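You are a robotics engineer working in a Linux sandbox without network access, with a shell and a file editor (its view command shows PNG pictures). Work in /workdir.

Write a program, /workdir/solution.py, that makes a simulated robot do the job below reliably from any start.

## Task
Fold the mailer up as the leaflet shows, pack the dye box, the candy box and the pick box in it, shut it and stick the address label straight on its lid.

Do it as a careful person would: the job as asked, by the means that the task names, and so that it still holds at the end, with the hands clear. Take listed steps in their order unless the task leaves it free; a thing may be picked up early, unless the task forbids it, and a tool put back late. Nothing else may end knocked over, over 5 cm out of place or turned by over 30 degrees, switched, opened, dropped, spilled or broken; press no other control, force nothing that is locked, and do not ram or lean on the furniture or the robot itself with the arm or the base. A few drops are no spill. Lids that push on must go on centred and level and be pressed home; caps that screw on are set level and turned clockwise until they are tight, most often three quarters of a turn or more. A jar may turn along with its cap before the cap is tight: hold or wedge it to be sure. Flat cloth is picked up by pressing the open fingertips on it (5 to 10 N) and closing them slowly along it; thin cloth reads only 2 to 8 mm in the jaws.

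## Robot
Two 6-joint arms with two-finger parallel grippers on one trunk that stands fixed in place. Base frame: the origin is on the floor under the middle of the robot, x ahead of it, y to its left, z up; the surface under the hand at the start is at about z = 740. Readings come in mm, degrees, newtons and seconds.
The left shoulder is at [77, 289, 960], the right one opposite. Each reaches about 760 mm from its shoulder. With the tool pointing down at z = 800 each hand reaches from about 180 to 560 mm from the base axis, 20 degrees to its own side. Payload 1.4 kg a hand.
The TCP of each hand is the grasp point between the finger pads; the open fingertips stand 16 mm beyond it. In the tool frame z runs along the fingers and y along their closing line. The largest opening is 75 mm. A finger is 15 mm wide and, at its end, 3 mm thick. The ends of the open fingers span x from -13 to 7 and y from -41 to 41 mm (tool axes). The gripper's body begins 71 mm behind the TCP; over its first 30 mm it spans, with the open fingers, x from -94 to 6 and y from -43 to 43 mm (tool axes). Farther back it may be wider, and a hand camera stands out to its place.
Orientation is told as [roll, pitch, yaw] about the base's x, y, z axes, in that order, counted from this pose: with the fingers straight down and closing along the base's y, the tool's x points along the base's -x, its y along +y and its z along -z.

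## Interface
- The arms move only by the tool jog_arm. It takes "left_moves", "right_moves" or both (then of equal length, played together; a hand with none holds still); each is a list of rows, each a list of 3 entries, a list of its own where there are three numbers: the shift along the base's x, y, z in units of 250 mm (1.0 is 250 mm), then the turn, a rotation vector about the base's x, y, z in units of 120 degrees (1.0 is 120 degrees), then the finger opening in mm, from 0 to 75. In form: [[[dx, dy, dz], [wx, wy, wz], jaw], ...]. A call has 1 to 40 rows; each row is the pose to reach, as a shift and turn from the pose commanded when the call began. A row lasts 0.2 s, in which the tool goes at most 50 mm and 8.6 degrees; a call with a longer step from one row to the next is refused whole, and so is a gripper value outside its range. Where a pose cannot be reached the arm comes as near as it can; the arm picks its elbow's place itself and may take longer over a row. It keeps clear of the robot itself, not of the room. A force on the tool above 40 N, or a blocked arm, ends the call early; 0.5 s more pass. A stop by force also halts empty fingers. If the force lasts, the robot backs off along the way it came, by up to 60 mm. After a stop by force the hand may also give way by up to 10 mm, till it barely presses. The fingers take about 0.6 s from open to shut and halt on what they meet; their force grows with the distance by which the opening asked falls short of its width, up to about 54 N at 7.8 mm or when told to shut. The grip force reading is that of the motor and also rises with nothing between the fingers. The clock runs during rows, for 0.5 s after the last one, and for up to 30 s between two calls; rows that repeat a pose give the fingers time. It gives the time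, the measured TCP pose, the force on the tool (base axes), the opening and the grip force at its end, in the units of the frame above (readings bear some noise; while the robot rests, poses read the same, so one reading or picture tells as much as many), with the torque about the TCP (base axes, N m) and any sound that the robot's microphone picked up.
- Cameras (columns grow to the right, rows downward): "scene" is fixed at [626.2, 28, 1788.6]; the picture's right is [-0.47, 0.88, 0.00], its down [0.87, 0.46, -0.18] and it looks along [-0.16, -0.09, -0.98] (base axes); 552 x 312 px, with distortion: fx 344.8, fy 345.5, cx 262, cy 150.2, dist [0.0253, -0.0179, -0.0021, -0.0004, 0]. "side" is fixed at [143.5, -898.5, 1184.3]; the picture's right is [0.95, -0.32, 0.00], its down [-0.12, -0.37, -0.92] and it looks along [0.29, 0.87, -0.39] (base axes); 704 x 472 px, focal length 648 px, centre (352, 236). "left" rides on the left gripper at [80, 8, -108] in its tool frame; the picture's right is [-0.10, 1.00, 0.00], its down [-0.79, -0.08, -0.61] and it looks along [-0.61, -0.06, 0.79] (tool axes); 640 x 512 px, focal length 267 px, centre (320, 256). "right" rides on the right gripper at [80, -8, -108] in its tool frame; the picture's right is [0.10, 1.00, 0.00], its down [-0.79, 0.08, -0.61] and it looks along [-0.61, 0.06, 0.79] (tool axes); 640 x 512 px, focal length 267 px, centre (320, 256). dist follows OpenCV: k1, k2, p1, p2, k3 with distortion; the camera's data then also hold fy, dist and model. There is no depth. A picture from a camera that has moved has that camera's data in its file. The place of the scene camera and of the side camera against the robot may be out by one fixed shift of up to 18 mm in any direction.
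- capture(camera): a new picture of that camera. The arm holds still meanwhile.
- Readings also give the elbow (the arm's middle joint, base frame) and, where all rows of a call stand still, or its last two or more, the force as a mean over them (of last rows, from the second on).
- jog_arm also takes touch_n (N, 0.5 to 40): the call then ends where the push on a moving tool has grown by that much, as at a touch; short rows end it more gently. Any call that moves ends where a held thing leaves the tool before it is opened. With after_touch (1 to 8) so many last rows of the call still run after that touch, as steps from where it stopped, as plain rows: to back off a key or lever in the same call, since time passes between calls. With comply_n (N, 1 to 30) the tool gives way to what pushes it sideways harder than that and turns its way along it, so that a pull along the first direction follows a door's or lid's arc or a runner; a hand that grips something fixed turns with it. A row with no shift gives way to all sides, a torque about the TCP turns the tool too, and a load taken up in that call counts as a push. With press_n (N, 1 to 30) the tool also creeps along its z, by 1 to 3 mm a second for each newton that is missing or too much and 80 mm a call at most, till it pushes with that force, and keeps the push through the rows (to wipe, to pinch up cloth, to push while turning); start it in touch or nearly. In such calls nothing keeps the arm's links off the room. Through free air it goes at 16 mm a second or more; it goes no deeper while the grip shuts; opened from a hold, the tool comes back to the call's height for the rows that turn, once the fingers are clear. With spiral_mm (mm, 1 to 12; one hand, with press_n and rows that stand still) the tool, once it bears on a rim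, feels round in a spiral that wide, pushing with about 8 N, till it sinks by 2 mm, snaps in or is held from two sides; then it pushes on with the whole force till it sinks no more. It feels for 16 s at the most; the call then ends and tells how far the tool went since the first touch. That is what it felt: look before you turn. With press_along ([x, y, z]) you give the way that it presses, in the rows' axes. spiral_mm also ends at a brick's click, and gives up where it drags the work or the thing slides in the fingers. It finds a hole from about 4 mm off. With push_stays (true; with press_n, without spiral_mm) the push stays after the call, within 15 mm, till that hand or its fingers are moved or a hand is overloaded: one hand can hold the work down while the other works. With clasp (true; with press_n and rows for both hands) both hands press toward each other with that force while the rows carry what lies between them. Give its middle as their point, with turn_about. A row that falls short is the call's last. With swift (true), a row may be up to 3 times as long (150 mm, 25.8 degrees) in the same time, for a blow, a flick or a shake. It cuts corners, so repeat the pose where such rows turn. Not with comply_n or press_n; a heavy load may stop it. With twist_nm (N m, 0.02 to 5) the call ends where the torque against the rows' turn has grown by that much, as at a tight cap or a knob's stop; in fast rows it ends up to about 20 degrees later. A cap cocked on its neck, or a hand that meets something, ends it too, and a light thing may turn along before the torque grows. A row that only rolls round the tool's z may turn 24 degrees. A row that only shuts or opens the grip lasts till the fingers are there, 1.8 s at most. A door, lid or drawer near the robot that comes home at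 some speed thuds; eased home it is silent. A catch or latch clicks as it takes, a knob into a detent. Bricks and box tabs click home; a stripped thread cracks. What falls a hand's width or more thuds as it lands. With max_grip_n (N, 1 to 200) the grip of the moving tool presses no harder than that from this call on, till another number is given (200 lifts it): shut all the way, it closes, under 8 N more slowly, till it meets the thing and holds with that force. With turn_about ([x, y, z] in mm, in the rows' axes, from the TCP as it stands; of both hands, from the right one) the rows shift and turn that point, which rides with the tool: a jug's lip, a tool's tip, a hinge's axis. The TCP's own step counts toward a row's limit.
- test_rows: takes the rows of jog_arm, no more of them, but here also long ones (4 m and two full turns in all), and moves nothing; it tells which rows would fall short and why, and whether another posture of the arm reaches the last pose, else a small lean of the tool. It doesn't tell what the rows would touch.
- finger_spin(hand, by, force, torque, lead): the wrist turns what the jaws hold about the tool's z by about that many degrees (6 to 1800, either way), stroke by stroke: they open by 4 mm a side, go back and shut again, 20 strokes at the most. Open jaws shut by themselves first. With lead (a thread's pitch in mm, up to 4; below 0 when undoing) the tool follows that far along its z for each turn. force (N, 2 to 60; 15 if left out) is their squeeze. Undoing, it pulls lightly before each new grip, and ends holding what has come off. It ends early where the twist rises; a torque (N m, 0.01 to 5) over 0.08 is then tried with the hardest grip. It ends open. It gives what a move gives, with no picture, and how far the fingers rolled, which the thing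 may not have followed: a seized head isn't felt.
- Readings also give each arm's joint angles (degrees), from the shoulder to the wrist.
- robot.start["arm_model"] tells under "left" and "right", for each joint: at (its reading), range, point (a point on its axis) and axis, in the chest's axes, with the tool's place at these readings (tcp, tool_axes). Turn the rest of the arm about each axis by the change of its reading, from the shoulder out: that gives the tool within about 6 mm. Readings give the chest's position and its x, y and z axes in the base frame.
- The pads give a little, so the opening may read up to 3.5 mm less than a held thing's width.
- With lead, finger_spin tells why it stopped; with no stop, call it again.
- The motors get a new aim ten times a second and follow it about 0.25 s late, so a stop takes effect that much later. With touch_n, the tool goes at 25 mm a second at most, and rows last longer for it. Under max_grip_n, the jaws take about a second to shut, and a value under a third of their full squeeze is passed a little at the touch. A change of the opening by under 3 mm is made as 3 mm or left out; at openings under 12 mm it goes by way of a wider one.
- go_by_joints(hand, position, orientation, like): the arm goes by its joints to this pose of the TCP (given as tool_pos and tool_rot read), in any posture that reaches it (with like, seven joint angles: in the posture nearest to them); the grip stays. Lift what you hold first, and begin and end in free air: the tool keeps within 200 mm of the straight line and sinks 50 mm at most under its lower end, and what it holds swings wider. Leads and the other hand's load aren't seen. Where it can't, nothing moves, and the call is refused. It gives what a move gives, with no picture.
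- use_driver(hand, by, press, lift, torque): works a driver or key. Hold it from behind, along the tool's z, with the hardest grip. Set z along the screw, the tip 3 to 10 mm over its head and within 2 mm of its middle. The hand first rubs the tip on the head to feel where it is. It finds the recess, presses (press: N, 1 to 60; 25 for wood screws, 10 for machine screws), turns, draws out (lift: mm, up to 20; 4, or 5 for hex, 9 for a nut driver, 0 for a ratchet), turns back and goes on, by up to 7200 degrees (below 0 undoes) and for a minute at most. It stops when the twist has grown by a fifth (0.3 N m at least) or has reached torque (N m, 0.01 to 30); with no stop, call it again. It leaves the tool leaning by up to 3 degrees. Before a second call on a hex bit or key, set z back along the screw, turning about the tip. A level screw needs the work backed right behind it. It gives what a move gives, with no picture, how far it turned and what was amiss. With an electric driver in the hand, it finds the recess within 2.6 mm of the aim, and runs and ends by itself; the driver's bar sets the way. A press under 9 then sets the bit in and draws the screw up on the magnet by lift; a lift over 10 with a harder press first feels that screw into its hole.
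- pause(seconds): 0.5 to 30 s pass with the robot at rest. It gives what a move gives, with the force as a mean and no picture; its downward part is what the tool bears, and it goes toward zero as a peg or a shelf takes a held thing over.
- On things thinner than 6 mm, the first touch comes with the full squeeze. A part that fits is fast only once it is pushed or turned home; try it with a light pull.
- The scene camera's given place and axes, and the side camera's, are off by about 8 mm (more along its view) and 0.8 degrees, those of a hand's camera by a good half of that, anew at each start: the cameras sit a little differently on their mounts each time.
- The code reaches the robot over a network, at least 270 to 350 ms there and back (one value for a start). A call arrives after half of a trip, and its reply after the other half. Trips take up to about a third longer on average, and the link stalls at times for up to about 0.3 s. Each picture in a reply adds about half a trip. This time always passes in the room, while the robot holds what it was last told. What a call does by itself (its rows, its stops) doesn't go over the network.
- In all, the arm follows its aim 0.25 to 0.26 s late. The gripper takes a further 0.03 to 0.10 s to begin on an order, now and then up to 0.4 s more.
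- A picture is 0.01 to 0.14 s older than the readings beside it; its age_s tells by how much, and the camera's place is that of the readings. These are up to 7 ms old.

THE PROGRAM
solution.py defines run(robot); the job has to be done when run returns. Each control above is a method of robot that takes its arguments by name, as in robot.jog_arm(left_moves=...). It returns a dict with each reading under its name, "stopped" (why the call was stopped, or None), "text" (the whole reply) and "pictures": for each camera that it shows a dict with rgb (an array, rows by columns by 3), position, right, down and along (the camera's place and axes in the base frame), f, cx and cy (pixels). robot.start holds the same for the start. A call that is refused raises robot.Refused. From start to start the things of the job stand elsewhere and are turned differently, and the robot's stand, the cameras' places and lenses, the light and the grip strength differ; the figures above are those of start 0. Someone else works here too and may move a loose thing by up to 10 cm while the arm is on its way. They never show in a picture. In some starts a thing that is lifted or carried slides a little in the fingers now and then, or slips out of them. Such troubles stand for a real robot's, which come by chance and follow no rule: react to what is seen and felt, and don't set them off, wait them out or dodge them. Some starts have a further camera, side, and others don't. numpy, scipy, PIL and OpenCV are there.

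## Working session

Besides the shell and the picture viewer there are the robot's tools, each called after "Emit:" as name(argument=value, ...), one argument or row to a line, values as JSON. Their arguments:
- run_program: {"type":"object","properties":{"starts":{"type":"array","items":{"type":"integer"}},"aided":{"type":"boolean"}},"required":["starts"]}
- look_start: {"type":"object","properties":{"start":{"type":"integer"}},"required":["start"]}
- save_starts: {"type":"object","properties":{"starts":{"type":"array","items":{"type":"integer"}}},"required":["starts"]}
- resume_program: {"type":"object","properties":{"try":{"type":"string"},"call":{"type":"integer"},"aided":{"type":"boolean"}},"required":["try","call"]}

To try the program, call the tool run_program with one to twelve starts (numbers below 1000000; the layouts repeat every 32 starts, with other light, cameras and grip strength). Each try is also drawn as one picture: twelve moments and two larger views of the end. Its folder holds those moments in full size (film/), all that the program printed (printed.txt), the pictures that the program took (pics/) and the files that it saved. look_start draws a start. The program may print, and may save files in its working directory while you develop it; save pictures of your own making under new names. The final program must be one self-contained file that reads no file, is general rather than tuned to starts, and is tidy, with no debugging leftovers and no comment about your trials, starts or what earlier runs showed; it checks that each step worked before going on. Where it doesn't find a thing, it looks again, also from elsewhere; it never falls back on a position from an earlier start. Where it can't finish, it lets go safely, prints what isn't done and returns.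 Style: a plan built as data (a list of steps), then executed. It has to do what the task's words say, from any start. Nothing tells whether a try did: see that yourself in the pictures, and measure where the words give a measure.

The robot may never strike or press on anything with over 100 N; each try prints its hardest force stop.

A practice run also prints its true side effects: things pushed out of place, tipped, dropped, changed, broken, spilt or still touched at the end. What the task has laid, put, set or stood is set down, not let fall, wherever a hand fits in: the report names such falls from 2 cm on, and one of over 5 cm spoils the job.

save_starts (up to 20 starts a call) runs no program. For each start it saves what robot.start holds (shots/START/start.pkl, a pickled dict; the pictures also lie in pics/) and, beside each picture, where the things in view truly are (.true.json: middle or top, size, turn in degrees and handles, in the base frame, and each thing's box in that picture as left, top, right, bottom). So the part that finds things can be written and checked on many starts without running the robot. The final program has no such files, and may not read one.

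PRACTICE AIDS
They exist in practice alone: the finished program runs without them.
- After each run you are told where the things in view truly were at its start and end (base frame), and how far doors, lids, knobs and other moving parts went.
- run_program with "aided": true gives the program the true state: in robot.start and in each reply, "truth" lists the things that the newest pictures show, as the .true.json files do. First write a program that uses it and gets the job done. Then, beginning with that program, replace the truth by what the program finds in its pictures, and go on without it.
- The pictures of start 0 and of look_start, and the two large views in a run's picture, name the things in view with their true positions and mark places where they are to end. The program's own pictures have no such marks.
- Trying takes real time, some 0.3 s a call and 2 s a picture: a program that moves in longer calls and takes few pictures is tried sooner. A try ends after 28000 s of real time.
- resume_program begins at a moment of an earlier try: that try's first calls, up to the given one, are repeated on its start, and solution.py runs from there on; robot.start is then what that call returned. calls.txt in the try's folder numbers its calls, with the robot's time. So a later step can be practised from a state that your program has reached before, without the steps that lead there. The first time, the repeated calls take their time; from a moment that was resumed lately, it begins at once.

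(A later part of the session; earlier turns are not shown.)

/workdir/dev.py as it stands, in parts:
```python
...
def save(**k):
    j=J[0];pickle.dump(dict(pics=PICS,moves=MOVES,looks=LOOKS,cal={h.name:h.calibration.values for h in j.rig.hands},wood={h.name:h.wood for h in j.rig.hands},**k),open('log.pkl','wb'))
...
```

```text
truly, at the start (base frame, mm): mailer middle [433.0, -197.0, 741.0], turned -97.0 degrees; dye box middle [414.0, 158.0, 748.0], turned -140.0 degrees; mailer inside top [437.0, -197.0, 743.0], turned -97.0 degrees; candy box middle [656.0, 109.0, 748.0], turned -68.0 degrees; pick box middle [399.0, -512.0, 748.0], turned 164.0 degrees; address label middle [681.0, -429.0, 815.0], turned -86.0 degrees; mailer left front ear middle [358.0, -60.0, 741.0], turned to -0.0 degrees (shut 90.0, open 0.0); mailer right front ear middle [325.0, -310.0, 741.0], turned to -0.0 degrees (shut 90.0, open 0.0); mailer right outer wall middle [416.0, -334.0, 741.0], turned to -0.0 degrees (shut 90.0, open 0.0); mailer front wall middle [340.0, -185.0, 741.0], turned to 0.0 degrees (shut 90.0, open 0.0); mailer right wall top middle [411.0, -372.0, 741.0], turned to 0.0 degrees (shut 90.0, open 0.0); mailer left wall top middle [456.0, -21.0, 741.0], turned to 0.0 degrees (shut 90.0, open 0.0); mailer left inner wall middle [461.0, 16.0, 741.0], turned to 0.0 degrees (shut 90.0, open 0.0); mailer left outer wall middle [451.0, -59.0, 741.0], turned to -0.0 degrees (shut 90.0, open 0.0); mailer right inner wall middle [406.0, -410.0, 741.0], turned to 0.0 degrees (shut 90.0, open 0.0); mailer right back ear middle [509.0, -334.0, 741.0], turned to 0.0 degrees (shut 90.0, open 0.0)
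truly, at the end (base frame, mm): mailer middle [373.0, -87.0, 741.0], turned -104.0 degrees; dye box middle [370.0, -85.0, 751.0], turned 167.0 degrees; mailer inside top [377.0, -88.0, 743.0], turned -104.0 degrees; candy box middle [372.0, -88.0, 767.0], turned -13.0 degrees; pick box middle [369.0, -89.0, 782.0], turned 165.0 degrees; address label middle [370.0, -90.0, 811.0], turned -103.0 degrees; fresh egg middle [368.0, 318.0, 772.0], turned -90.0 degrees; fresh egg middle [368.0, 380.0, 772.0], turned -90.0 degrees; fresh egg middle [368.0, 256.0, 772.0], turned -90.0 degrees; mailer right wall top middle [348.0, -184.0, 812.0], turned to 81.6 degrees (shut 90.0, open 0.0); fresh egg middle [440.0, 318.0, 772.0], turned -90.0 degrees; rack handle middle [357.0, 455.0, 762.0], turned -90.0 degrees; fresh egg middle [440.0, 380.0, 772.0], turned -90.0 degrees; pulp tray middle [404.0, 318.0, 749.0], turned -90.0 degrees; fresh egg middle [440.0, 256.0, 772.0], turned -90.0 degrees; mailer right outer wall middle [347.0, -187.0, 777.0], turned to 89.7 degrees (shut 90.0, open 0.0)
truly, parts that move: mailer left front ear turns from 90 (shut) to 0 (open) degrees: -0 at the start, -45.8 to 157.6 on the way, 89.5 at the end; mailer right front ear turns from 90 (shut) to 0 (open) degrees: -0 at the start, -45.8 to 157.7 on the way, 89.5 at the end; mailer right outer wall turns from 90 (shut) to 0 (open) degrees: -0 at the start, -0.3 to 90.2 on the way, 89.7 at the end; mailer front wall turns from 90 (shut) to 0 (open) degrees: 0 at the start, 0 to 152.7 on the way, 89.3 at the end; mailer right wall top turns from 90 (shut) to 0 (open) degrees: 0 at the start, -0.2 to 97.4 on the way, 81.6 at the end; mailer left wall top turns from 90 (shut) to 0 (open) degrees: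 0 at the start, -0.9 to 97.9 on the way, 82.9 at the end; mailer left inner wall turns from 90 (shut) to 0 (open) degrees: 0 at the start, 0 to 104.2 on the way, 96.5 at the end; mailer left outer wall turns from 90 (shut) to 0 (open) degrees: -0 at the start, -0.3 to 90 on the way, 89.6 at the end
Could not pack the dye box: the dye box is not where it was

start 306: the program ran to its end; ended at 1464 s after 672 calls; force stops 0; side effects: none; picture: runs/143_start306/film.png
truly, at the start (base frame, mm): mailer middle [354.0, -52.0, 741.0], turned -74.0 degrees; dye box middle [370.0, 246.0, 748.0], turned -12.0 degrees; mailer inside top [357.0, -51.0, 743.0], turned -74.0 degrees; candy box middle [491.0, 242.0, 748.0], turned -127.0 degrees; pick box middle [468.0, -352.0, 748.0], turned 160.0 degrees; address label middle [573.0, -320.0, 815.0], turned -86.0 degrees; mailer left wall top middle [305.0, 118.0, 741.0], turned to 0.0 degrees (shut 90.0, open 0.0); mailer left outer wall middle [315.0, 81.0, 741.0], turned to -0.0 degrees (shut 90.0, open 0.0); mailer left inner wall middle [294.0, 154.0, 741.0], turned to 0.0 degrees (shut 90.0, open 0.0); mailer left back ear middle [408.0, 95.0, 741.0], turned to 0.0 degrees (shut 90.0, open 0.0); mailer left front ear middle [230.0, 43.0, 741.0], turned to -0.0 degrees (shut 90.0, open 0.0); mailer right front ear middle [299.0, -199.0, 741.0], turned to -0.0 degrees (shut 90.0, open 0.0); mailer front wall middle [263.0, -78.0, 741.0], turned to 0.0 degrees (shut 90.0, open 0.0); mailer right outer wall middle [392.0, -186.0, 741.0], turned to -0.0 degrees (shut 90.0, open 0.0); mailer right wall top middle [402.0, -222.0, 741.0], turned to 0.0 degrees (shut 90.0, open 0.0); mailer left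 lid wing middle [500.0, 112.0, 741.0], turned to 0.0 degrees (shut 90.0, open 0.0)
truly, at the end (base frame, mm): mailer middle [401.0, -37.0, 741.0], turned -91.0 degrees; dye box middle [400.0, -35.0, 751.0], turned 179.0 degrees; mailer inside top [405.0, -37.0, 743.0], turned -91.0 degrees; candy box middle [396.0, -35.0, 767.0], turned 176.0 degrees; pick box middle [401.0, -38.0, 782.0], turned 178.0 degrees; address label middle [395.0, -43.0, 811.0], turned -90.0 degrees; fresh egg middle [318.0, 406.0, 772.0], turned -90.0 degrees; fresh egg middle [390.0, 406.0, 772.0], turned -90.0 degrees; fresh egg middle [318.0, 468.0, 772.0], turned -90.0 degrees; fresh egg middle [390.0, 468.0, 772.0], turned -90.0 degrees; pulp tray middle [354.0, 468.0, 749.0], turned -90.0 degrees; mailer right wall top middle [399.0, -137.0, 812.0], turned to 80.8 degrees (shut 90.0, open 0.0); fresh egg middle [318.0, 530.0, 772.0], turned -90.0 degrees; fresh egg middle [390.0, 530.0, 772.0], turned -90.0 degrees; mailer right front ear middle [366.0, -136.0, 775.0], turned to 89.5 degrees (shut 90.0, open 0.0); mailer right outer wall middle [399.0, -140.0, 777.0], turned to 89.7 degrees (shut 90.0, open 0.0)
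truly, parts that move: mailer left wall top turns from 90 (shut) to 0 (open) degrees: 0 at the start, -0.7 to 97.6 on the way, 81.2 at the end; mailer left outer wall turns from 90 (shut) to 0 (open) degrees: -0 at the start, -0.4 to 89.9 on the way, 89.7 at the end; mailer left inner wall turns from 90 (shut) to 0 (open) degrees: 0 at the start, 0 to 109.7 on the way, 98.2 at the end; mailer left back ear turns from 90 (shut) to 0 (open) degrees: 0 at the start, 0 to 159.6 on the way, 89.5 at the end; mailer left front ear turns from 90 (shut) to 0 (open) degrees: -0 at the start, -44.9 to 157.7 on the way, 89.5 at the end; mailer right front ear turns from 90 (shut) to 0 (open) degrees: -0 at the start, -44.9 to 157.1 on the way, 89.5 at the end; mailer front wall turns from 90 (shut) to 0 (open) degrees: 0 at the start, 0 to 152.4 on the way, 89.3 at the end; mailer right outer wall turns from 90 (shut) to 0 (open) degrees: -0 at the start, -0.5 to 90.1 on the way, 89.7 at the end

start 307: the program ran to its end; ended at 1571 s after 712 calls; force stops 0; side effects: none; picture: runs/143_start307/film.png
truly, at the start (base frame, mm): mailer middle [275.0, -99.0, 741.0], turned -71.0 degrees; dye box middle [326.0, 264.0, 748.0], turned 16.0 degrees; mailer inside top [279.0, -98.0, 743.0], turned -71.0 degrees; candy box middle [488.0, 242.0, 748.0], turned -106.0 degrees; pick box middle [222.0, -395.0, 748.0], turned -68.0 degrees; address label middle [420.0, -352.0, 815.0], turned -98.0 degrees; mailer right wall top middle [333.0, -267.0, 741.0], turned to 0.0 degrees (shut 90.0, open 0.0); mailer right inner wall middle [345.0, -302.0, 741.0], turned to 0.0 degrees (shut 90.0, open 0.0); mailer left outer wall middle [230.0, 31.0, 741.0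], turned to -0.0 degrees (shut 90.0, open 0.0); mailer right outer wall middle [321.0, -230.0, 741.0], turned to -0.0 degrees (shut 90.0, open 0.0); mailer left back ear middle [322.0, 50.0, 741.0], turned to 0.0 degrees (shut 90.0, open 0.0); mailer left wall top middle [218.0, 68.0, 741.0], turned to 0.0 degrees (shut 90.0, open 0.0); mailer left inner wall middle [205.0, 103.0, 741.0], turned to 0.0 degrees (shut 90.0, open 0.0); label feeder middle [455.0, -357.0, 777.0], turned -98.0 degrees; mailer right front ear middle [229.0, -249.0, 741.0], turned to -0.0 degrees (shut 90.0, open 0.0); mailer right back ear middle [404.0, -189.0, 741.0], turned to 0.0 degrees (shut 90.0, open 0.0)
truly, at the end (base frame, mm): mailer middle [384.0, -36.0, 741.0], turned -90.0 degrees; dye box middle [383.0, -35.0, 751.0], turned 0.0 degrees; mailer inside top [388.0, -36.0, 743.0], turned -90.0 degrees; candy box middle [386.0, -36.0, 767.0], turned -179.0 degrees; pick box middle [383.0, -37.0, 782.0], turned -1.0 degrees; address label middle [380.0, -38.0, 811.0], turned -90.0 degrees; fresh egg middle [290.0, 357.0, 772.0], turned -90.0 degrees; fresh egg middle [290.0, 418.0, 772.0], turned -90.0 degrees; fresh egg middle [218.0, 356.0, 772.0], turned -90.0 degrees; label feeder middle [455.0, -357.0, 777.0], turned -98.0 degrees; fresh egg middle [218.0, 418.0, 772.0], turned -90.0 degrees; pulp tray middle [254.0, 418.0, 749.0], turned -90.0 degrees; fresh egg middle [290.0, 480.0, 772.0], turned -90.0 degrees; cooker lid middle [449.0, 460.0, 778.0], turned -92.0 degrees; fresh egg middle [218.0, 480.0, 772.0], turned -90.0 degrees; mailer right wall top middle [383.0, -136.0, 812.0], turned to 76.8 degrees (shut 90.0, open 0.0)
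truly, parts that move: mailer right wall top turns from 90 (shut) to 0 (open) degrees: 0 at the start, -1.7 to 80 on the way, 76.8 at the end; mailer right inner wall turns from 90 (shut) to 0 (open) degrees: 0 at the start, 0 to 111.1 on the way, 102.5 at the end; mailer left outer wall turns from 90 (shut) to 0 (open) degrees: -0 at the start, -1.5 to 90 on the way, 89.6 at the end; mailer right outer wall turns from 90 (shut) to 0 (open) degrees: -0 at the start, -1.6 to 90.3 on the way, 89.7 at the end; mailer left back ear turns from 90 (shut) to 0 (open) degrees: 0 at the start, 0 to 157.8 on the way, 89.5 at the end; mailer left wall top turns from 90 (shut) to 0 (open) degrees: 0 at the start, -1.1 to 98.4 on the way, 88.4 at the end; mailer left inner wall turns from 90 (shut) to 0 (open) degrees: 0 at the start, 0 to 110 on the way, 91 at the end; mailer right front ear turns from 90 (shut) to 0 (open) degrees: -0 at the start, -46.4 to 156.6 on the way, 89.5 at the end

start 309: the program ran to its end; ended at 1402 s after 668 calls; force stops 0; side effects: none; picture: runs/143_start309/film.png
truly, at the start (base frame, mm): mailer middle [451.0, -50.0, 741.0], turned -105.0 degrees; dye box middle [407.0, 215.0, 748.0], turned -179.0 degrees; mailer inside top [455.0, -51.0, 743.0], turned -105.0 degrees; candy box middle [524.0, 254.0, 748.0], turned -17.0 degrees; pick box middle [507.0, -326.0, 748.0], turned 22.0 degrees; address label middle [652.0, -317.0, 815.0], turned -74.0 degrees; mailer left front ear middle [393.0, 96.0, 741.0], turned to -0.0 degrees (shut 90.0, open 0.0); mailer front wall middle [360.0, -26.0, 741.0], turned to 0.0 degrees (shut 90.0, open 0.0); mailer left outer wall middle [486.0, 84.0, 741.0], turned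 to -0.0 degrees (shut 90.0, open 0.0); mailer left wall top middle [496.0, 121.0, 741.0], turned to 0.0 degrees (shut 90.0, open 0.0); mailer left inner wall middle [505.0, 157.0, 741.0], turned to 0.0 degrees (shut 90.0, open 0.0); mailer right inner wall middle [396.0, -258.0, 741.0], turned to 0.0 degrees (shut 90.0, open 0.0); fresh egg middle [418.0, 406.0, 772.0], turned -90.0 degrees; mailer left back ear middle [572.0, 48.0, 741.0], turned to 0.0 degrees (shut 90.0, open 0.0); mailer right front ear middle [329.0, -149.0, 741.0], turned to -0.0 degrees (shut 90.0, open 0.0); mailer right wall top middle [406.0, -221.0, 741.0], turned to 0.0 degrees (shut 90.0, open 0.0)
truly, at the end (base frame, mm): mailer middle [411.0, -40.0, 741.0], turned -91.0 degrees; dye box middle [414.0, -39.0, 751.0], turned -179.0 degrees; mailer inside top [415.0, -40.0, 743.0], turned -91.0 degrees; candy box middle [411.0, -38.0, 767.0], turned 1.0 degrees; pick box middle [407.0, -41.0, 782.0], turned -1.0 degrees; address label middle [406.0, -46.0, 811.0], turned -90.0 degrees; fresh egg middle [418.0, 406.0, 772.0], turned -90.0 degrees; fresh egg middle [490.0, 406.0, 772.0], turned -90.0 degrees; mailer right wall top middle [409.0, -140.0, 812.0], turned to 80.0 degrees (shut 90.0, open 0.0); pulp tray middle [454.0, 468.0, 749.0], turned -90.0 degrees; mailer right front ear middle [376.0, -139.0, 775.0], turned to 89.5 degrees (shut 90.0, open 0.0); fresh egg middle [490.0, 468.0, 772.0], turned -90.0 degrees; mailer right outer wall middle [409.0, -143.0, 777.0], turned to 89.7 degrees (shut 90.0, open 0.0); mailer right inner wall middle [409.0, -136.0, 778.0], turned to 99.4 degrees (shut 90.0, open 0.0); mailer right lid wing middle [411.0, -132.0, 783.0], turned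 to 89.2 degrees (shut 90.0, open 0.0); mailer right back ear middle [441.0, -140.0, 775.0], turned to 89.5 degrees (shut 90.0, open 0.0)
truly, parts that move: mailer left front ear turns from 90 (shut) to 0 (open) degrees: -0 at the start, -46.6 to 157.5 on the way, 89.5 at the end; mailer front wall turns from 90 (shut) to 0 (open) degrees: 0 at the start, -0.1 to 152.9 on the way, 89.3 at the end; mailer left outer wall turns from 90 (shut) to 0 (open) degrees: -0 at the start, -0.8 to 90.2 on the way, 89.7 at the end; mailer left wall top turns from 90 (shut) to 0 (open) degrees: 0 at the start, -0.8 to 97.5 on the way, 81.6 at the end; mailer left inner wall turns from 90 (shut) to 0 (open) degrees: 0 at the start, 0 to 109 on the way, 97.8 at the end; mailer right inner wall turns from 90 (shut) to 0 (open) degrees: 0 at the start, 0 to 110.4 on the way, 99.4 at the end; mailer left back ear turns from 90 (shut) to 0 (open) degrees: 0 at the start, 0 to 159.6 on the way, 89.5 at the end; mailer right front ear turns from 90 (shut) to 0 (open) degrees: -0 at the start, -46.6 to 157.9 on the way, 89.5 at the end

start 310: the program ran to its end; ended at 1511 s after 716 calls; force stops 0; side effects: none; picture: runs/143_start310/film.png
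truly, at the start (base frame, mm): mailer middle [423.0, -106.0, 741.0], turned -106.0 degrees; dye box middle [630.0, 135.0, 748.0], turned 164.0 degrees; mailer inside top [427.0, -107.0, 743.0], turned -106.0 degrees; candy box middle [529.0, 224.0, 748.0], turned 15.0 degrees; pick box middle [443.0, -392.0, 748.0], turned -120.0 degrees; address label middle [698.0, -410.0, 815.0], turned -89.0 degrees; fresh egg middle [368.0, 430.0, 772.0], turned -90.0 degrees; fresh egg middle [368.0, 368.0, 772.0], turned -90.0 degrees; rack handle middle [357.0, 505.0, 762.0], turned -90.0 degrees; fresh egg middle [368.0, 306.0, 772.0], turned -90.0 degrees; fresh egg middle [440.0, 430.0, 772.0], turned -90.0 degrees; fresh egg middle [440.0, 368.0, 772.0], turned -90.0 degrees; pulp tray middle [404.0, 368.0, 749.0], turned -90.0 degrees; fresh egg middle [440.0, 306.0, 772.0], turned -90.0 degrees; water beaker middle [482.0, 488.0, 773.0], turned -90.0 degrees; mailer right inner wall middle [365.0, -312.0, 741.0], turned to 0.0 degrees (shut 90.0, open 0.0)
truly, at the end (base frame, mm): mailer middle [393.0, -87.0, 741.0], turned -103.0 degrees; dye box middle [391.0, -87.0, 751.0], turned 168.0 degrees; mailer inside top [397.0, -88.0, 743.0], turned -103.0 degrees; candy box middle [390.0, -87.0, 767.0], turned -13.0 degrees; pick box middle [392.0, -90.0, 782.0], turned -13.0 degrees; address label middle [389.0, -87.0, 811.0], turned -105.0 degrees; fresh egg middle [368.0, 306.0, 772.0], turned -90.0 degrees; mailer right wall top middle [370.0, -184.0, 812.0], turned to 80.7 degrees (shut 90.0, open 0.0); fresh egg middle [440.0, 368.0, 772.0], turned -90.0 degrees; fresh egg middle [440.0, 306.0, 772.0], turned -90.0 degrees; pulp tray middle [404.0, 368.0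, 749.0], turned -90.0 degrees; mailer right outer wall middle [369.0, -187.0, 777.0], turned to 89.7 degrees (shut 90.0, open 0.0); fresh egg middle [440.0, 430.0, 772.0], turned -90.0 degrees; mailer right lid wing middle [373.0, -176.0, 783.0], turned to 90.6 degrees (shut 90.0, open 0.0); mailer right inner wall middle [371.0, -181.0, 778.0], turned to 98.7 degrees (shut 90.0, open 0.0); mailer right front ear middle [338.0, -177.0, 775.0], turned to 89.5 degrees (shut 90.0, open 0.0)
truly, parts that move: mailer right inner wall turns from 90 (shut) to 0 (open) degrees: 0 at the start, 0 to 111.8 on the way, 98.7 at the end; mailer left inner wall turns from 90 (shut) to 0 (open) degrees: 0 at the start, 0 to 108.9 on the way, 97.6 at the end; mailer left wall top turns from 90 (shut) to 0 (open) degrees: 0 at the start, -1.1 to 97.7 on the way, 81.7 at the end; mailer right wall top turns from 90 (shut) to 0 (open) degrees: 0 at the start, -1.4 to 97.2 on the way, 80.7 at the end; mailer right outer wall turns from 90 (shut) to 0 (open) degrees: -0 at the start, -0.7 to 90.3 on the way, 89.7 at the end; mailer right back ear turns from 90 (shut) to 0 (open) degrees: 0 at the start, 0 to 158.7 on the way, 89.5 at the end; mailer left outer wall turns from 90 (shut) to 0 (open) degrees: -0 at the start, -0.4 to 90.3 on the way, 89.7 at the end; mailer left front ear turns from 90 (shut) to 0 (open) degrees: -0 at the start, -46.9 to 157.3 on the way, 89.5 at the end

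start 313: the program ran to its end; ended at 1423 s after 656 calls; force stops 0; side effects: none; picture: runs/143_start313/film.png
truly, at the start (base frame, mm): mailer middle [381.0, -57.0, 741.0], turned -88.0 degrees; dye box middle [292.0, 290.0, 748.0], turned 80.0 degrees; mailer inside top [385.0, -57.0, 743.0], turned -88.0 degrees; candy box middle [541.0, 200.0, 748.0], turned 72.0 degrees; pick box middle [265.0, -307.0, 748.0], turned 70.0 degrees; address label middle [562.0, -318.0, 815.0], turned -86.0 degrees; mailer right outer wall middle [385.0, -195.0, 741.0], turned to -0.0 degrees (shut 90.0, open 0.0); mailer right front ear middle [292.0, -186.0, 741.0], turned to -0.0 degrees (shut 90.0, open 0.0); mailer right wall top middle [386.0, -234.0, 741.0], turned to 0.0 degrees (shut 90.0, open 0.0); mailer right inner wall middle [387.0, -271.0, 741.0], turned to 0.0 degrees (shut 90.0, open 0.0); mailer right back ear middle [477.0, -180.0, 741.0], turned to 0.0 degrees (shut 90.0, open 0.0); mailer front wall middle [287.0, -60.0, 741.0], turned to 0.0 degrees (shut 90.0, open 0.0); mailer left front ear middle [284.0, 67.0, 741.0], turned to -0.0 degrees (shut 90.0, open 0.0); mailer back wall middle [475.0, -54.0, 741.0], turned to -0.0 degrees (shut 90.0, open 0.0); mailer left outer wall middle [376.0, 82.0, 741.0], turned to -0.0 degrees (shut 90.0, open 0.0); mailer left wall top middle [375.0, 120.0, 741.0], turned to 0.0 degrees (shut 90.0, open 0.0)
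truly, at the end (base frame, mm): mailer middle [387.0, -44.0, 741.0], turned -92.0 degrees; dye box middle [385.0, -42.0, 751.0], turned -1.0 degrees; mailer inside top [391.0, -44.0, 743.0], turned -92.0 degrees; candy box middle [384.0, -45.0, 767.0], turned 177.0 degrees; pick box middle [398.0, -48.0, 782.0], turned -2.0 degrees; address label middle [381.0, -48.0, 811.0], turned -90.0 degrees; fresh egg middle [340.0, 406.0, 772.0], turned -90.0 degrees; fresh egg middle [268.0, 406.0, 772.0], turned -90.0 degrees; fresh egg middle [340.0, 468.0, 772.0], turned -90.0 degrees; fresh egg middle [268.0, 468.0, 772.0], turned -90.0 degrees; pulp tray middle [304.0, 468.0, 749.0], turned -90.0 degrees; mailer right wall top middle [382.0, -144.0, 812.0], turned to 80.7 degrees (shut 90.0, open 0.0); fresh egg middle [340.0, 530.0, 772.0], turned -90.0 degrees; fresh egg middle [268.0, 530.0, 772.0], turned -90.0 degrees; mailer right front ear middle [349.0, -143.0, 775.0], turned to 89.5 degrees (shut 90.0, open 0.0); mailer right outer wall middle [382.0, -147.0, 777.0], turned to 89.7 degrees (shut 90.0, open 0.0)
truly, parts that move: mailer right outer wall turns from 90 (shut) to 0 (open) degrees: -0 at the start, -1.7 to 90.3 on the way, 89.7 at the end; mailer right front ear turns from 90 (shut) to 0 (open) degrees: -0 at the start, -44.7 to 157.4 on the way, 89.5 at the end; mailer right wall top turns from 90 (shut) to 0 (open) degrees: 0 at the start, -1.2 to 97 on the way, 80.7 at the end; mailer right inner wall turns from 90 (shut) to 0 (open) degrees: 0 at the start, 0 to 110.7 on the way, 98.6 at the end; mailer right back ear turns from 90 (shut) to 0 (open) degrees: 0 at the start, 0 to 158.3 on the way, 89.5 at the end; mailer front wall turns from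 90 (shut) to 0 (open) degrees: 0 at the start, 0 to 152.4 on the way, 89.3 at the end; mailer left front ear turns from 90 (shut) to 0 (open) degrees: -0 at the start, -44.7 to 157.2 on the way, 89.5 at the end; mailer back wall turns from 90 (shut) to 0 (open) degrees: -0 at the start, -6.8 to 91.1 on the way, 91 at the end

start 315: the program ran to its end; ended at 1620 s after 742 calls; force stops 0; side effects: none; picture: runs/143_start315/film.png
truly, at the start (base frame, mm): mailer middle [320.0, -134.0, 741.0], turned -99.0 degrees; dye box middle [214.0, 136.0, 748.0], turned 129.0 degrees; mailer inside top [324.0, -134.0, 743.0], turned -99.0 degrees; candy box middle [519.0, 64.0, 748.0], turned -149.0 degrees; pick box middle [203.0, -453.0, 748.0], turned 71.0 degrees; address label middle [449.0, -407.0, 815.0], turned -101.0 degrees; mailer left front ear middle [247.0, 5.0, 741.0], turned to -0.0 degrees (shut 90.0, open 0.0); mailer left outer wall middle [340.0, 3.0, 741.0], turned to -0.0 degrees (shut 90.0, open 0.0); mailer right back ear middle [393.0, -272.0, 741.0], turned to 0.0 degrees (shut 90.0, open 0.0); mailer right wall top middle [294.0, -308.0, 741.0], turned to 0.0 degrees (shut 90.0, open 0.0); mailer left wall top middle [346.0, 41.0, 741.0], turned to 0.0 degrees (shut 90.0, open 0.0); mailer right outer wall middle [299.0, -271.0, 741.0], turned to -0.0 degrees (shut 90.0, open 0.0); mailer right inner wall middle [288.0, -346.0, 741.0], turned to 0.0 degrees (shut 90.0, open 0.0); mailer left inner wall middle [351.0, 79.0, 741.0], turned to 0.0 degrees (shut 90.0, open 0.0); label feeder middle [484.0, -414.0, 777.0], turned -101.0 degrees; mailer front wall middle [227.0, -120.0, 741.0], turned to 0.0 degrees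 (shut 90.0, open 0.0)
truly, at the end (base frame, mm): mailer middle [405.0, -83.0, 741.0], turned -105.0 degrees; dye box middle [402.0, -84.0, 751.0], turned -15.0 degrees; mailer inside top [409.0, -85.0, 743.0], turned -105.0 degrees; candy box middle [401.0, -84.0, 767.0], turned 167.0 degrees; pick box middle [409.0, -84.0, 782.0], turned -14.0 degrees; address label middle [400.0, -84.0, 811.0], turned -105.0 degrees; fresh egg middle [290.0, 318.0, 772.0], turned -90.0 degrees; fresh egg middle [290.0, 380.0, 772.0], turned -90.0 degrees; fresh egg middle [290.0, 256.0, 772.0], turned -90.0 degrees; water beaker middle [332.0, 438.0, 773.0], turned -90.0 degrees; cooker lid middle [438.0, 336.0, 778.0], turned -86.0 degrees; fresh egg middle [218.0, 318.0, 772.0], turned -90.0 degrees; fresh egg middle [218.0, 380.0, 772.0], turned -90.0 degrees; pulp tray middle [254.0, 318.0, 749.0], turned -90.0 degrees; mailer right wall top middle [379.0, -180.0, 812.0], turned to 80.6 degrees (shut 90.0, open 0.0); fresh egg middle [218.0, 256.0, 772.0], turned -90.0 degrees
truly, parts that move: mailer left front ear turns from 90 (shut) to 0 (open) degrees: -0 at the start, -46.1 to 157.4 on the way, 89.5 at the end; mailer left outer wall turns from 90 (shut) to 0 (open) degrees: -0 at the start, -1.7 to 90.3 on the way, 89.6 at the end; mailer right back ear turns from 90 (shut) to 0 (open) degrees: 0 at the start, 0 to 161.6 on the way, 89.5 at the end; mailer right wall top turns from 90 (shut) to 0 (open) degrees: 0 at the start, -1 to 97.6 on the way, 80.6 at the end; mailer left wall top turns from 90 (shut) to 0 (open) degrees: 0 at the start, -1.5 to 97.9 on the way, 85.4 at the end; mailer right outer wall turns from 90 (shut) to 0 (open) degrees: -0 at the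 start, -1.6 to 90.3 on the way, 89.7 at the end; mailer right inner wall turns from 90 (shut) to 0 (open) degrees: 0 at the start, 0 to 111.3 on the way, 98.7 at the end; mailer left inner wall turns from 90 (shut) to 0 (open) degrees: 0 at the start, 0 to 109.1 on the way, 94 at the end

start 317: the program ran to its end; ended at 661 s after 347 calls; force stops 1, the hardest at 44 N; side effects: none; picture: runs/143_start317/film.png
truly, at the start (base frame, mm): mailer middle [331.0, -44.0, 741.0], turned -89.0 degrees; dye box middle [292.0, 270.0, 748.0], turned -143.0 degrees; mailer inside top [335.0, -44.0, 743.0], turned -89.0 degrees; candy box middle [452.0, 290.0, 748.0], turned 154.0 degrees; pick box middle [266.0, -345.0, 748.0], turned 47.0 degrees; address label middle [457.0, -257.0, 815.0], turned -96.0 degrees; mailer left outer wall middle [327.0, 94.0, 741.0], turned to -0.0 degrees (shut 90.0, open 0.0); mailer right outer wall middle [334.0, -183.0, 741.0], turned to -0.0 degrees (shut 90.0, open 0.0); mailer left wall top middle [326.0, 133.0, 741.0], turned to 0.0 degrees (shut 90.0, open 0.0); mailer right wall top middle [335.0, -221.0, 741.0], turned to 0.0 degrees (shut 90.0, open 0.0); mailer right back ear middle [427.0, -168.0, 741.0], turned to 0.0 degrees (shut 90.0, open 0.0); mailer left front ear middle [235.0, 80.0, 741.0], turned to -0.0 degrees (shut 90.0, open 0.0); mailer left back ear middle [420.0, 85.0, 741.0], turned to 0.0 degrees (shut 90.0, open 0.0); mailer left inner wall middle [325.0, 170.0, 741.0], turned to 0.0 degrees (shut 90.0, open 0.0); mailer right inner wall middle [336.0, -259.0, 741.0], turned to 0.0 degrees (shut 90.0, open 0.0); label feeder middle [492.0, -260.0, 777.0], turned -96.0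 degrees
truly, at the end (base frame, mm): mailer middle [326.0, 84.0, 742.0], turned -86.0 degrees; dye box middle [564.0, 330.0, 748.0], turned 90.0 degrees; mailer inside top [330.0, 84.0, 743.0], turned -86.0 degrees; candy box middle [479.0, 316.0, 748.0], turned 88.0 degrees; pick box middle [351.0, -350.0, 748.0], turned -91.0 degrees; address label middle [457.0, -257.0, 815.0], turned -96.0 degrees; fresh egg middle [290.0, 406.0, 772.0], turned -90.0 degrees; mailer left inner wall middle [311.0, 297.0, 752.0], turned to 18.7 degrees (shut 90.0, open 0.0); fresh egg middle [218.0, 406.0, 772.0], turned -90.0 degrees; fresh egg middle [290.0, 468.0, 772.0], turned -90.0 degrees; mailer left wall top middle [313.0, 261.0, 742.0], turned to -0.9 degrees (shut 90.0, open 0.0); mailer left outer wall middle [316.0, 222.0, 742.0], turned to 0.1 degrees (shut 90.0, open 0.0); mailer left back ear middle [411.0, 192.0, 768.0], turned to 86.5 degrees (shut 90.0, open 0.0); cooker lid middle [437.0, 478.0, 778.0], turned -88.0 degrees; fresh egg middle [218.0, 468.0, 772.0], turned -90.0 degrees; label feeder middle [492.0, -260.0, 777.0], turned -96.0 degrees
truly, parts that move: mailer left outer wall turns from 90 (shut) to 0 (open) degrees: -0 at the start, -0.1 to 0.2 on the way, 0.1 at the end; mailer right outer wall turns from 90 (shut) to 0 (open) degrees: -0 at the start, -0.1 to 0.4 on the way, 0.2 at the end; mailer left wall top turns from 90 (shut) to 0 (open) degrees: 0 at the start, -1.1 to 0.5 on the way, -0.9 at the end; mailer right wall top turns from 90 (shut) to 0 (open) degrees: 0 at the start, -1.5 to 2.3 on the way, -1.2 at the end; mailer right back ear turns from 90 (shut) to 0 (open) degrees: 0 at the start, 0 to 159.1 on the way, 87.6 at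 the end; mailer left front ear turns from 90 (shut) to 0 (open) degrees: -0 at the start, -0 to 0.2 on the way, 0.2 at the end; mailer left back ear turns from 90 (shut) to 0 (open) degrees: 0 at the start, 0 to 158 on the way, 86.5 at the end; mailer left inner wall turns from 90 (shut) to 0 (open) degrees: 0 at the start, -0.1 to 46.1 on the way, 18.7 at the end
Could not crease the front wall: the left hand was stopped: stopped in row 5 (left hand): the force on the tool passed its limit at 44 N (the readings are from after the stop); the commanded pose is now the measured one
Could not crease the front wall: the right hand does not get to where it is sent
Could not crease the front wall: the right hand does not get to where it is sent
Not done: crease the front wall, fold the front wall, fold the right front ear, fold the left front ear, lift the back wall, raise the back wall, stand the back wall up, set the back wall upright, roll the right wall, roll the left wall, pack the dye box, pack the candy box, pack the pick box, fold the right wing, fold the left wing, fold the tuck flap, shut the lid, take the label, stick the label on, press the label down

start 318: the program ran to its end; ended at 1484 s after 697 calls; force stops 0; side effects: none; picture: runs/143_start318/film.png
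truly, at the start (base frame, mm): mailer middle [432.0, 31.0, 741.0], turned -89.0 degrees; dye box middle [293.0, 299.0, 748.0], turned -114.0 degrees; mailer inside top [436.0, 31.0, 743.0], turned -89.0 degrees; candy box middle [564.0, 330.0, 748.0], turned 77.0 degrees; pick box middle [403.0, -301.0, 748.0], turned -86.0 degrees; address label middle [575.0, -278.0, 815.0], turned -76.0 degrees; mailer right front ear middle [343.0, -98.0, 741.0], turned to -0.0 degrees (shut 90.0, open 0.0); mailer right outer wall middle [436.0, -108.0, 741.0], turned to -0.0 degrees (shut 90.0, open 0.0); mailer right wall top middle [436.0, -146.0, 741.0], turned to 0.0 degrees (shut 90.0, open 0.0); mailer front wall middle [339.0, 29.0, 741.0], turned to 0.0 degrees (shut 90.0, open 0.0); mailer left front ear middle [337.0, 155.0, 741.0], turned to -0.0 degrees (shut 90.0, open 0.0); mailer right inner wall middle [437.0, -184.0, 741.0], turned to 0.0 degrees (shut 90.0, open 0.0); mailer left outer wall middle [429.0, 169.0, 741.0], turned to -0.0 degrees (shut 90.0, open 0.0); mailer left wall top middle [428.0, 208.0, 741.0], turned to 0.0 degrees (shut 90.0, open 0.0); mailer left inner wall middle [427.0, 245.0, 741.0], turned to 0.0 degrees (shut 90.0, open 0.0); mailer right back ear middle [528.0, -93.0, 741.0], turned to 0.0 degrees (shut 90.0, open 0.0)
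truly, at the end (base frame, mm): mailer middle [399.0, 6.0, 741.0], turned -92.0 degrees; dye box middle [399.0, 6.0, 751.0], turned 0.0 degrees; mailer inside top [403.0, 6.0, 743.0], turned -92.0 degrees; candy box middle [398.0, 5.0, 767.0], turned 0.0 degrees; pick box middle [396.0, 4.0, 782.0], turned -2.0 degrees; address label middle [395.0, -2.0, 811.0], turned -93.0 degrees; fresh egg middle [318.0, 457.0, 772.0], turned -90.0 degrees; fresh egg middle [390.0, 457.0, 772.0], turned -90.0 degrees; fresh egg middle [318.0, 519.0, 772.0], turned -90.0 degrees; fresh egg middle [390.0, 519.0, 772.0], turned -90.0 degrees; pulp tray middle [354.0, 519.0, 749.0], turned -90.0 degrees; mailer left wall top middle [403.0, 106.0, 812.0], turned to 82.5 degrees (shut 90.0, open 0.0); mailer left front ear middle [370.0, 107.0, 775.0], turned to 89.5 degrees (shut 90.0, open 0.0); mailer right wall top middle [396.0, -94.0, 812.0], turned to 81.6 degrees (shut 90.0, open 0.0); mailer left outer wall middle [403.0, 109.0, 777.0], turned to 89.7 degrees (shut 90.0, open 0.0); mailer left inner wall middle [403.0, 102.0, 778.0], turned to 96.9 degrees (shut 90.0, open 0.0)
truly, parts that move: mailer right front ear turns from 90 (shut) to 0 (open) degrees: -0 at the start, -44.7 to 157.4 on the way, 89.5 at the end; mailer right outer wall turns from 90 (shut) to 0 (open) degrees: -0 at the start, -0.1 to 90.3 on the way, 89.7 at the end; mailer right wall top turns from 90 (shut) to 0 (open) degrees: 0 at the start, -1.2 to 97.4 on the way, 81.6 at the end; mailer front wall turns from 90 (shut) to 0 (open) degrees: 0 at the start, 0 to 152.4 on the way, 89.3 at the end; mailer left front ear turns from 90 (shut) to 0 (open) degrees: -0 at the start, -44.7 to 157.6 on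 the way, 89.5 at the end; mailer right inner wall turns from 90 (shut) to 0 (open) degrees: 0 at the start, 0 to 107.5 on the way, 97.7 at the end; mailer left outer wall turns from 90 (shut) to 0 (open) degrees: -0 at the start, -3.7 to 89.8 on the way, 89.7 at the end; mailer left wall top turns from 90 (shut) to 0 (open) degrees: 0 at the start, -1.3 to 97.8 on the way, 82.5 at the end
```

```bash
cd /workdir; cp solution.py old/solution_143.py; cp -r src old/src_143; for s in 300 301 303 304 306 307 309 310 313 315 317 318; do echo "== $s"; cat runs/143_start$s/printed.txt; done; ls runs/143_start317 runs/143_start317/film; ls runs/143_start317/pics | wc -l
```

```text
== 300
== 301
== 303
== 304
Could not pack the dye box: the dye box is not where it was
== 306
== 307
== 309
== 310
== 313
== 315
== 317
Could not crease the front wall: the left hand was stopped: stopped in row 5 (left hand): the force on the tool passed its limit at 44 N (the readings are from after the stop); the commanded pose is now the measured one
Could not crease the front wall: the right hand does not get to where it is sent
Could not crease the front wall: the right hand does not get to where it is sent
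Not done: crease the front wall, fold the front wall, fold the right front ear, fold the left front ear, lift the back wall, raise the back wall, stand the back wall up, set the back wall upright, roll the right wall, roll the left wall, pack the dye box, pack the candy box, pack the pick box, fold the right wing, fold the left wing, fold the tuck flap, shut the lid, take the label, stick the label on, press the label down
== 318
runs/143_start317:
calls.txt
film
film.png
pics
printed.txt
solution.py

runs/143_start317/film:
00_0s.png
01_25s.png
02_52s.png
03_94s.png
04_123s.png
05_157s.png
06_198s.png
07_248s.png
08_314s.png
09_436s.png
10_539s.png
11_661s.png
130
```

View /workdir/runs/143_start317/film.png

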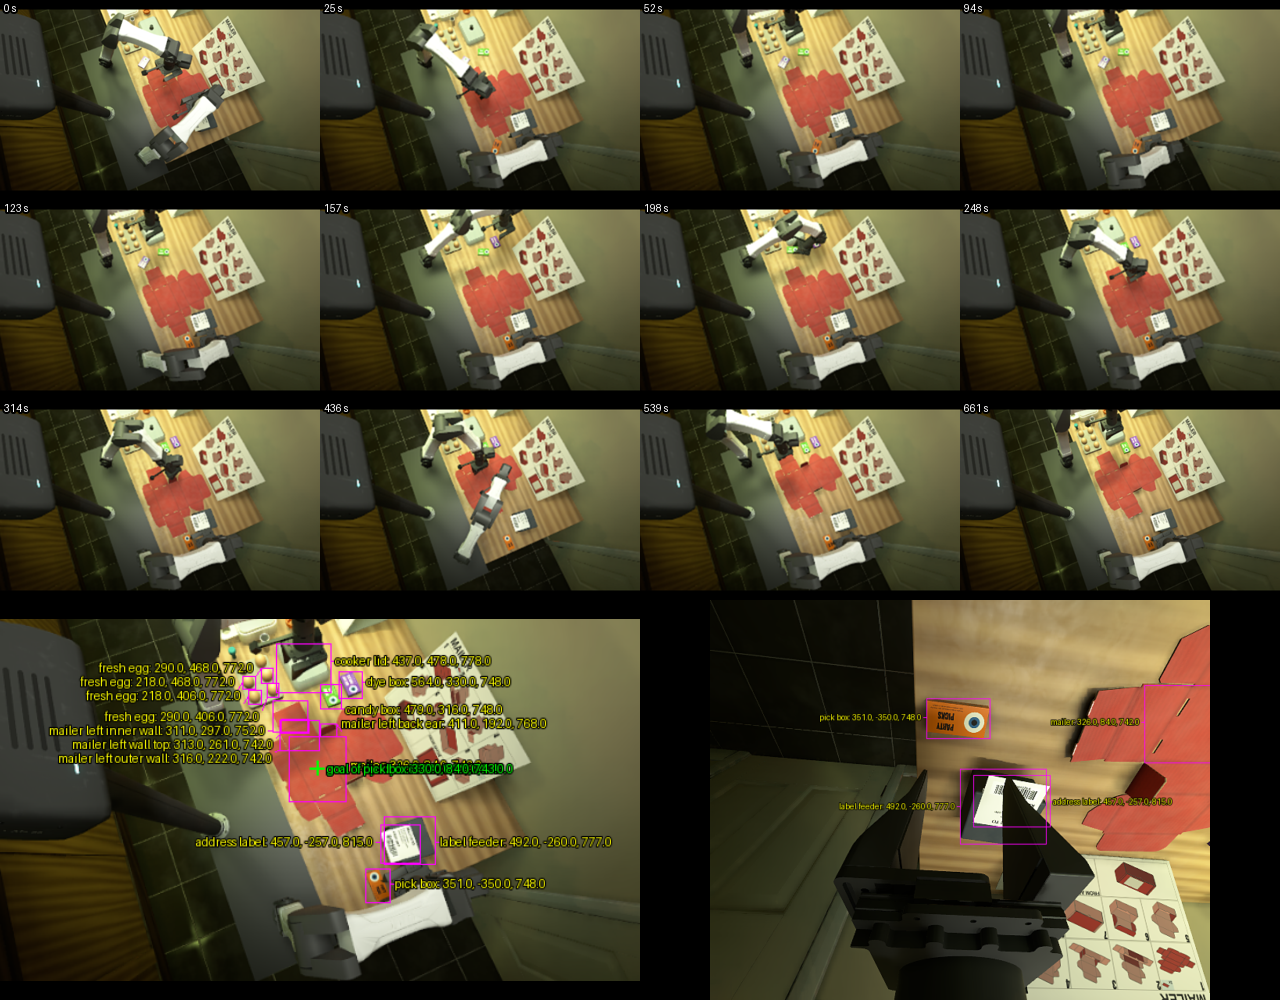

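View /workdir/runs/143_start307/film.png

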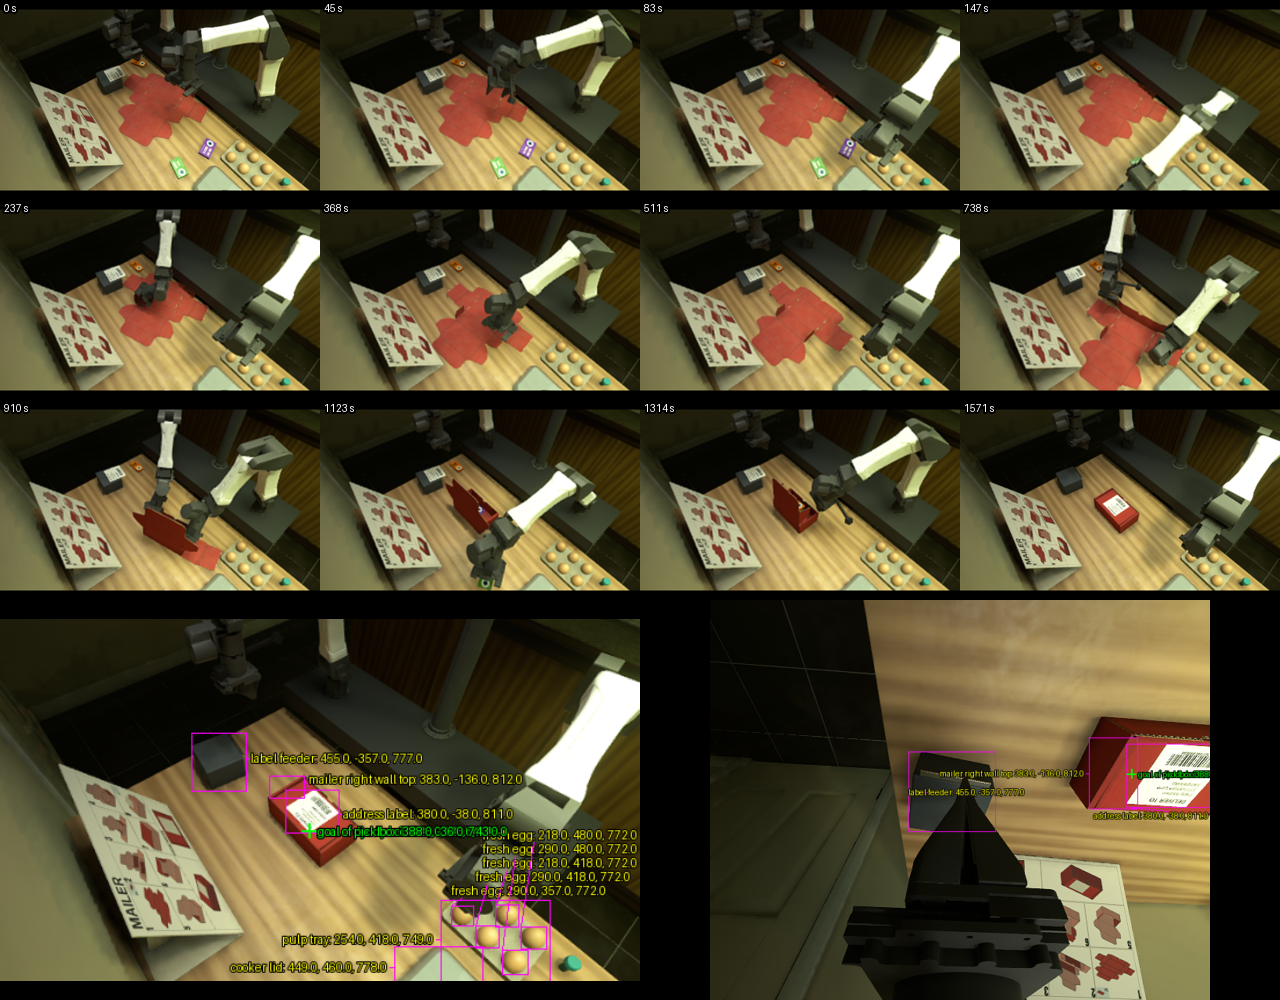

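```bash
cd /workdir; python3 - <<'E'
from PIL import Image, ImageDraw
import glob
S=[300,301,303,304,306,307,309,310,313,315,317,318]
W=Image.new('RGB',(1600,1200))
for i,s in enumerate(S):
    im=Image.open(f'runs/143_start{s}/film.png').convert('RGB')
    c=im.crop((710,600,1210,1000)).resize((400,320))
    f=sorted(glob.glob(f'runs/143_start{s}/film/*'))[-1]
    W.paste(c,((i%4)*400,(i//4)*400))
    ImageDraw.Draw(W).text(((i%4)*400+5,(i//4)*400+325),str(s),fill='white')
W.save('ends143_hand.png')
W=Image.new('RGB',(1656,1248))
for i,s in enumerate(S):
    f=sorted(glob.glob(f'runs/143_start{s}/film/*'))[-1]
    im=Image.open(f).convert('RGB'); print(s,im.size)
    W.paste(im.resize((552,312)),((i%3)*552,(i//3)*312))
    ImageDraw.Draw(W).text(((i%3)*552+5,(i//3)*312+5),str(s),fill='white')
W.save('ends143_scene.png')
E
sed -n '1,5p' runs/143_start317/calls.txt | cut -c1-400; tail -90 runs/143_start317/calls.txt | cut -c1-200
```

```text
300 (640, 400)
301 (640, 400)
303 (640, 400)
304 (640, 400)
306 (640, 400)
307 (640, 400)
309 (640, 400)
310 (640, 400)
313 (640, 400)
315 (640, 400)
317 (640, 400)
318 (640, 400)
1 2.3 s jog_arm
2 4.6 s jog_arm
3 4.9 s capture
4 7.4 s jog_arm
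5 7.7 s capture
258 506.8 s capture
259 508.6 s jog_arm
260 511.6 s jog_arm
261 513.3 s jog_arm
262 513.6 s capture
263 516.0 s jog_arm
264 516.4 s capture
265 518.4 s jog_arm
266 519.8 s jog_arm
267 521.4 s jog_arm
268 523.6 s jog_arm
269 524.8 s jog_arm
270 527.5 s jog_arm
271 532.7 s jog_arm
272 534.7 s jog_arm
273 537.0 s jog_arm
274 539.1 s jog_arm
275 539.5 s capture
276 541.6 s jog_arm
277 544.8 s jog_arm
278 545.1 s capture
279 546.8 s jog_arm
280 548.1 s jog_arm
281 549.8 s jog_arm
282 551.9 s jog_arm
283 555.4 s jog_arm
284 556.9 s jog_arm
285 558.6 s jog_arm
286 559.8 s jog_arm
287 561.6 s jog_arm
288 563.1 s jog_arm
289 564.1 s go_by_joints
290 567.7 s jog_arm
291 568.7 s jog_arm
292 570.6 s jog_arm
293 572.2 s jog_arm
294 573.2 s go_by_joints
295 576.0 s jog_arm
296 578.3 s jog_arm
297 578.6 s capture
298 580.4 s jog_arm
299 581.6 s jog_arm
300 583.2 s jog_arm
301 585.3 s jog_arm
302 589.1 s jog_arm
303 590.6 s jog_arm
304 593.2 s jog_arm
305 594.2 s jog_arm
306 595.3 s jog_arm
307 596.3 s jog_arm
308 597.3 s jog_arm
309 599.2 s jog_arm
310 600.9 s jog_arm
311 601.9 s go_by_joints
312 604.0 s jog_arm
313 605.1 s jog_arm
314 607.1 s jog_arm
315 608.5 s jog_arm
316 609.6 s go_by_joints
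317 613.5 s jog_arm
318 615.7 s jog_arm
319 616.0 s capture
320 617.8 s jog_arm
321 619.1 s jog_arm
322 620.7 s jog_arm
323 622.8 s jog_arm
324 626.5 s jog_arm
325 628.0 s jog_arm
326 630.3 s jog_arm
327 631.3 s jog_arm
328 632.3 s jog_arm
329 633.4 s jog_arm
330 634.4 s jog_arm
331 636.2 s jog_arm
332 638.0 s jog_arm
333 639.0 s go_by_joints
334 640.9 s jog_arm
335 642.0 s jog_arm
336 644.0 s jog_arm
337 645.4 s jog_arm
338 646.5 s go_by_joints
339 650.3 s jog_arm
340 651.3 s jog_arm
341 653.1 s jog_arm
342 654.3 s jog_arm
343 655.3 s go_by_joints
344 656.6 s jog_arm
345 658.4 s jog_arm
346 659.6 s jog_arm
347 660.7 s go_by_joints
```

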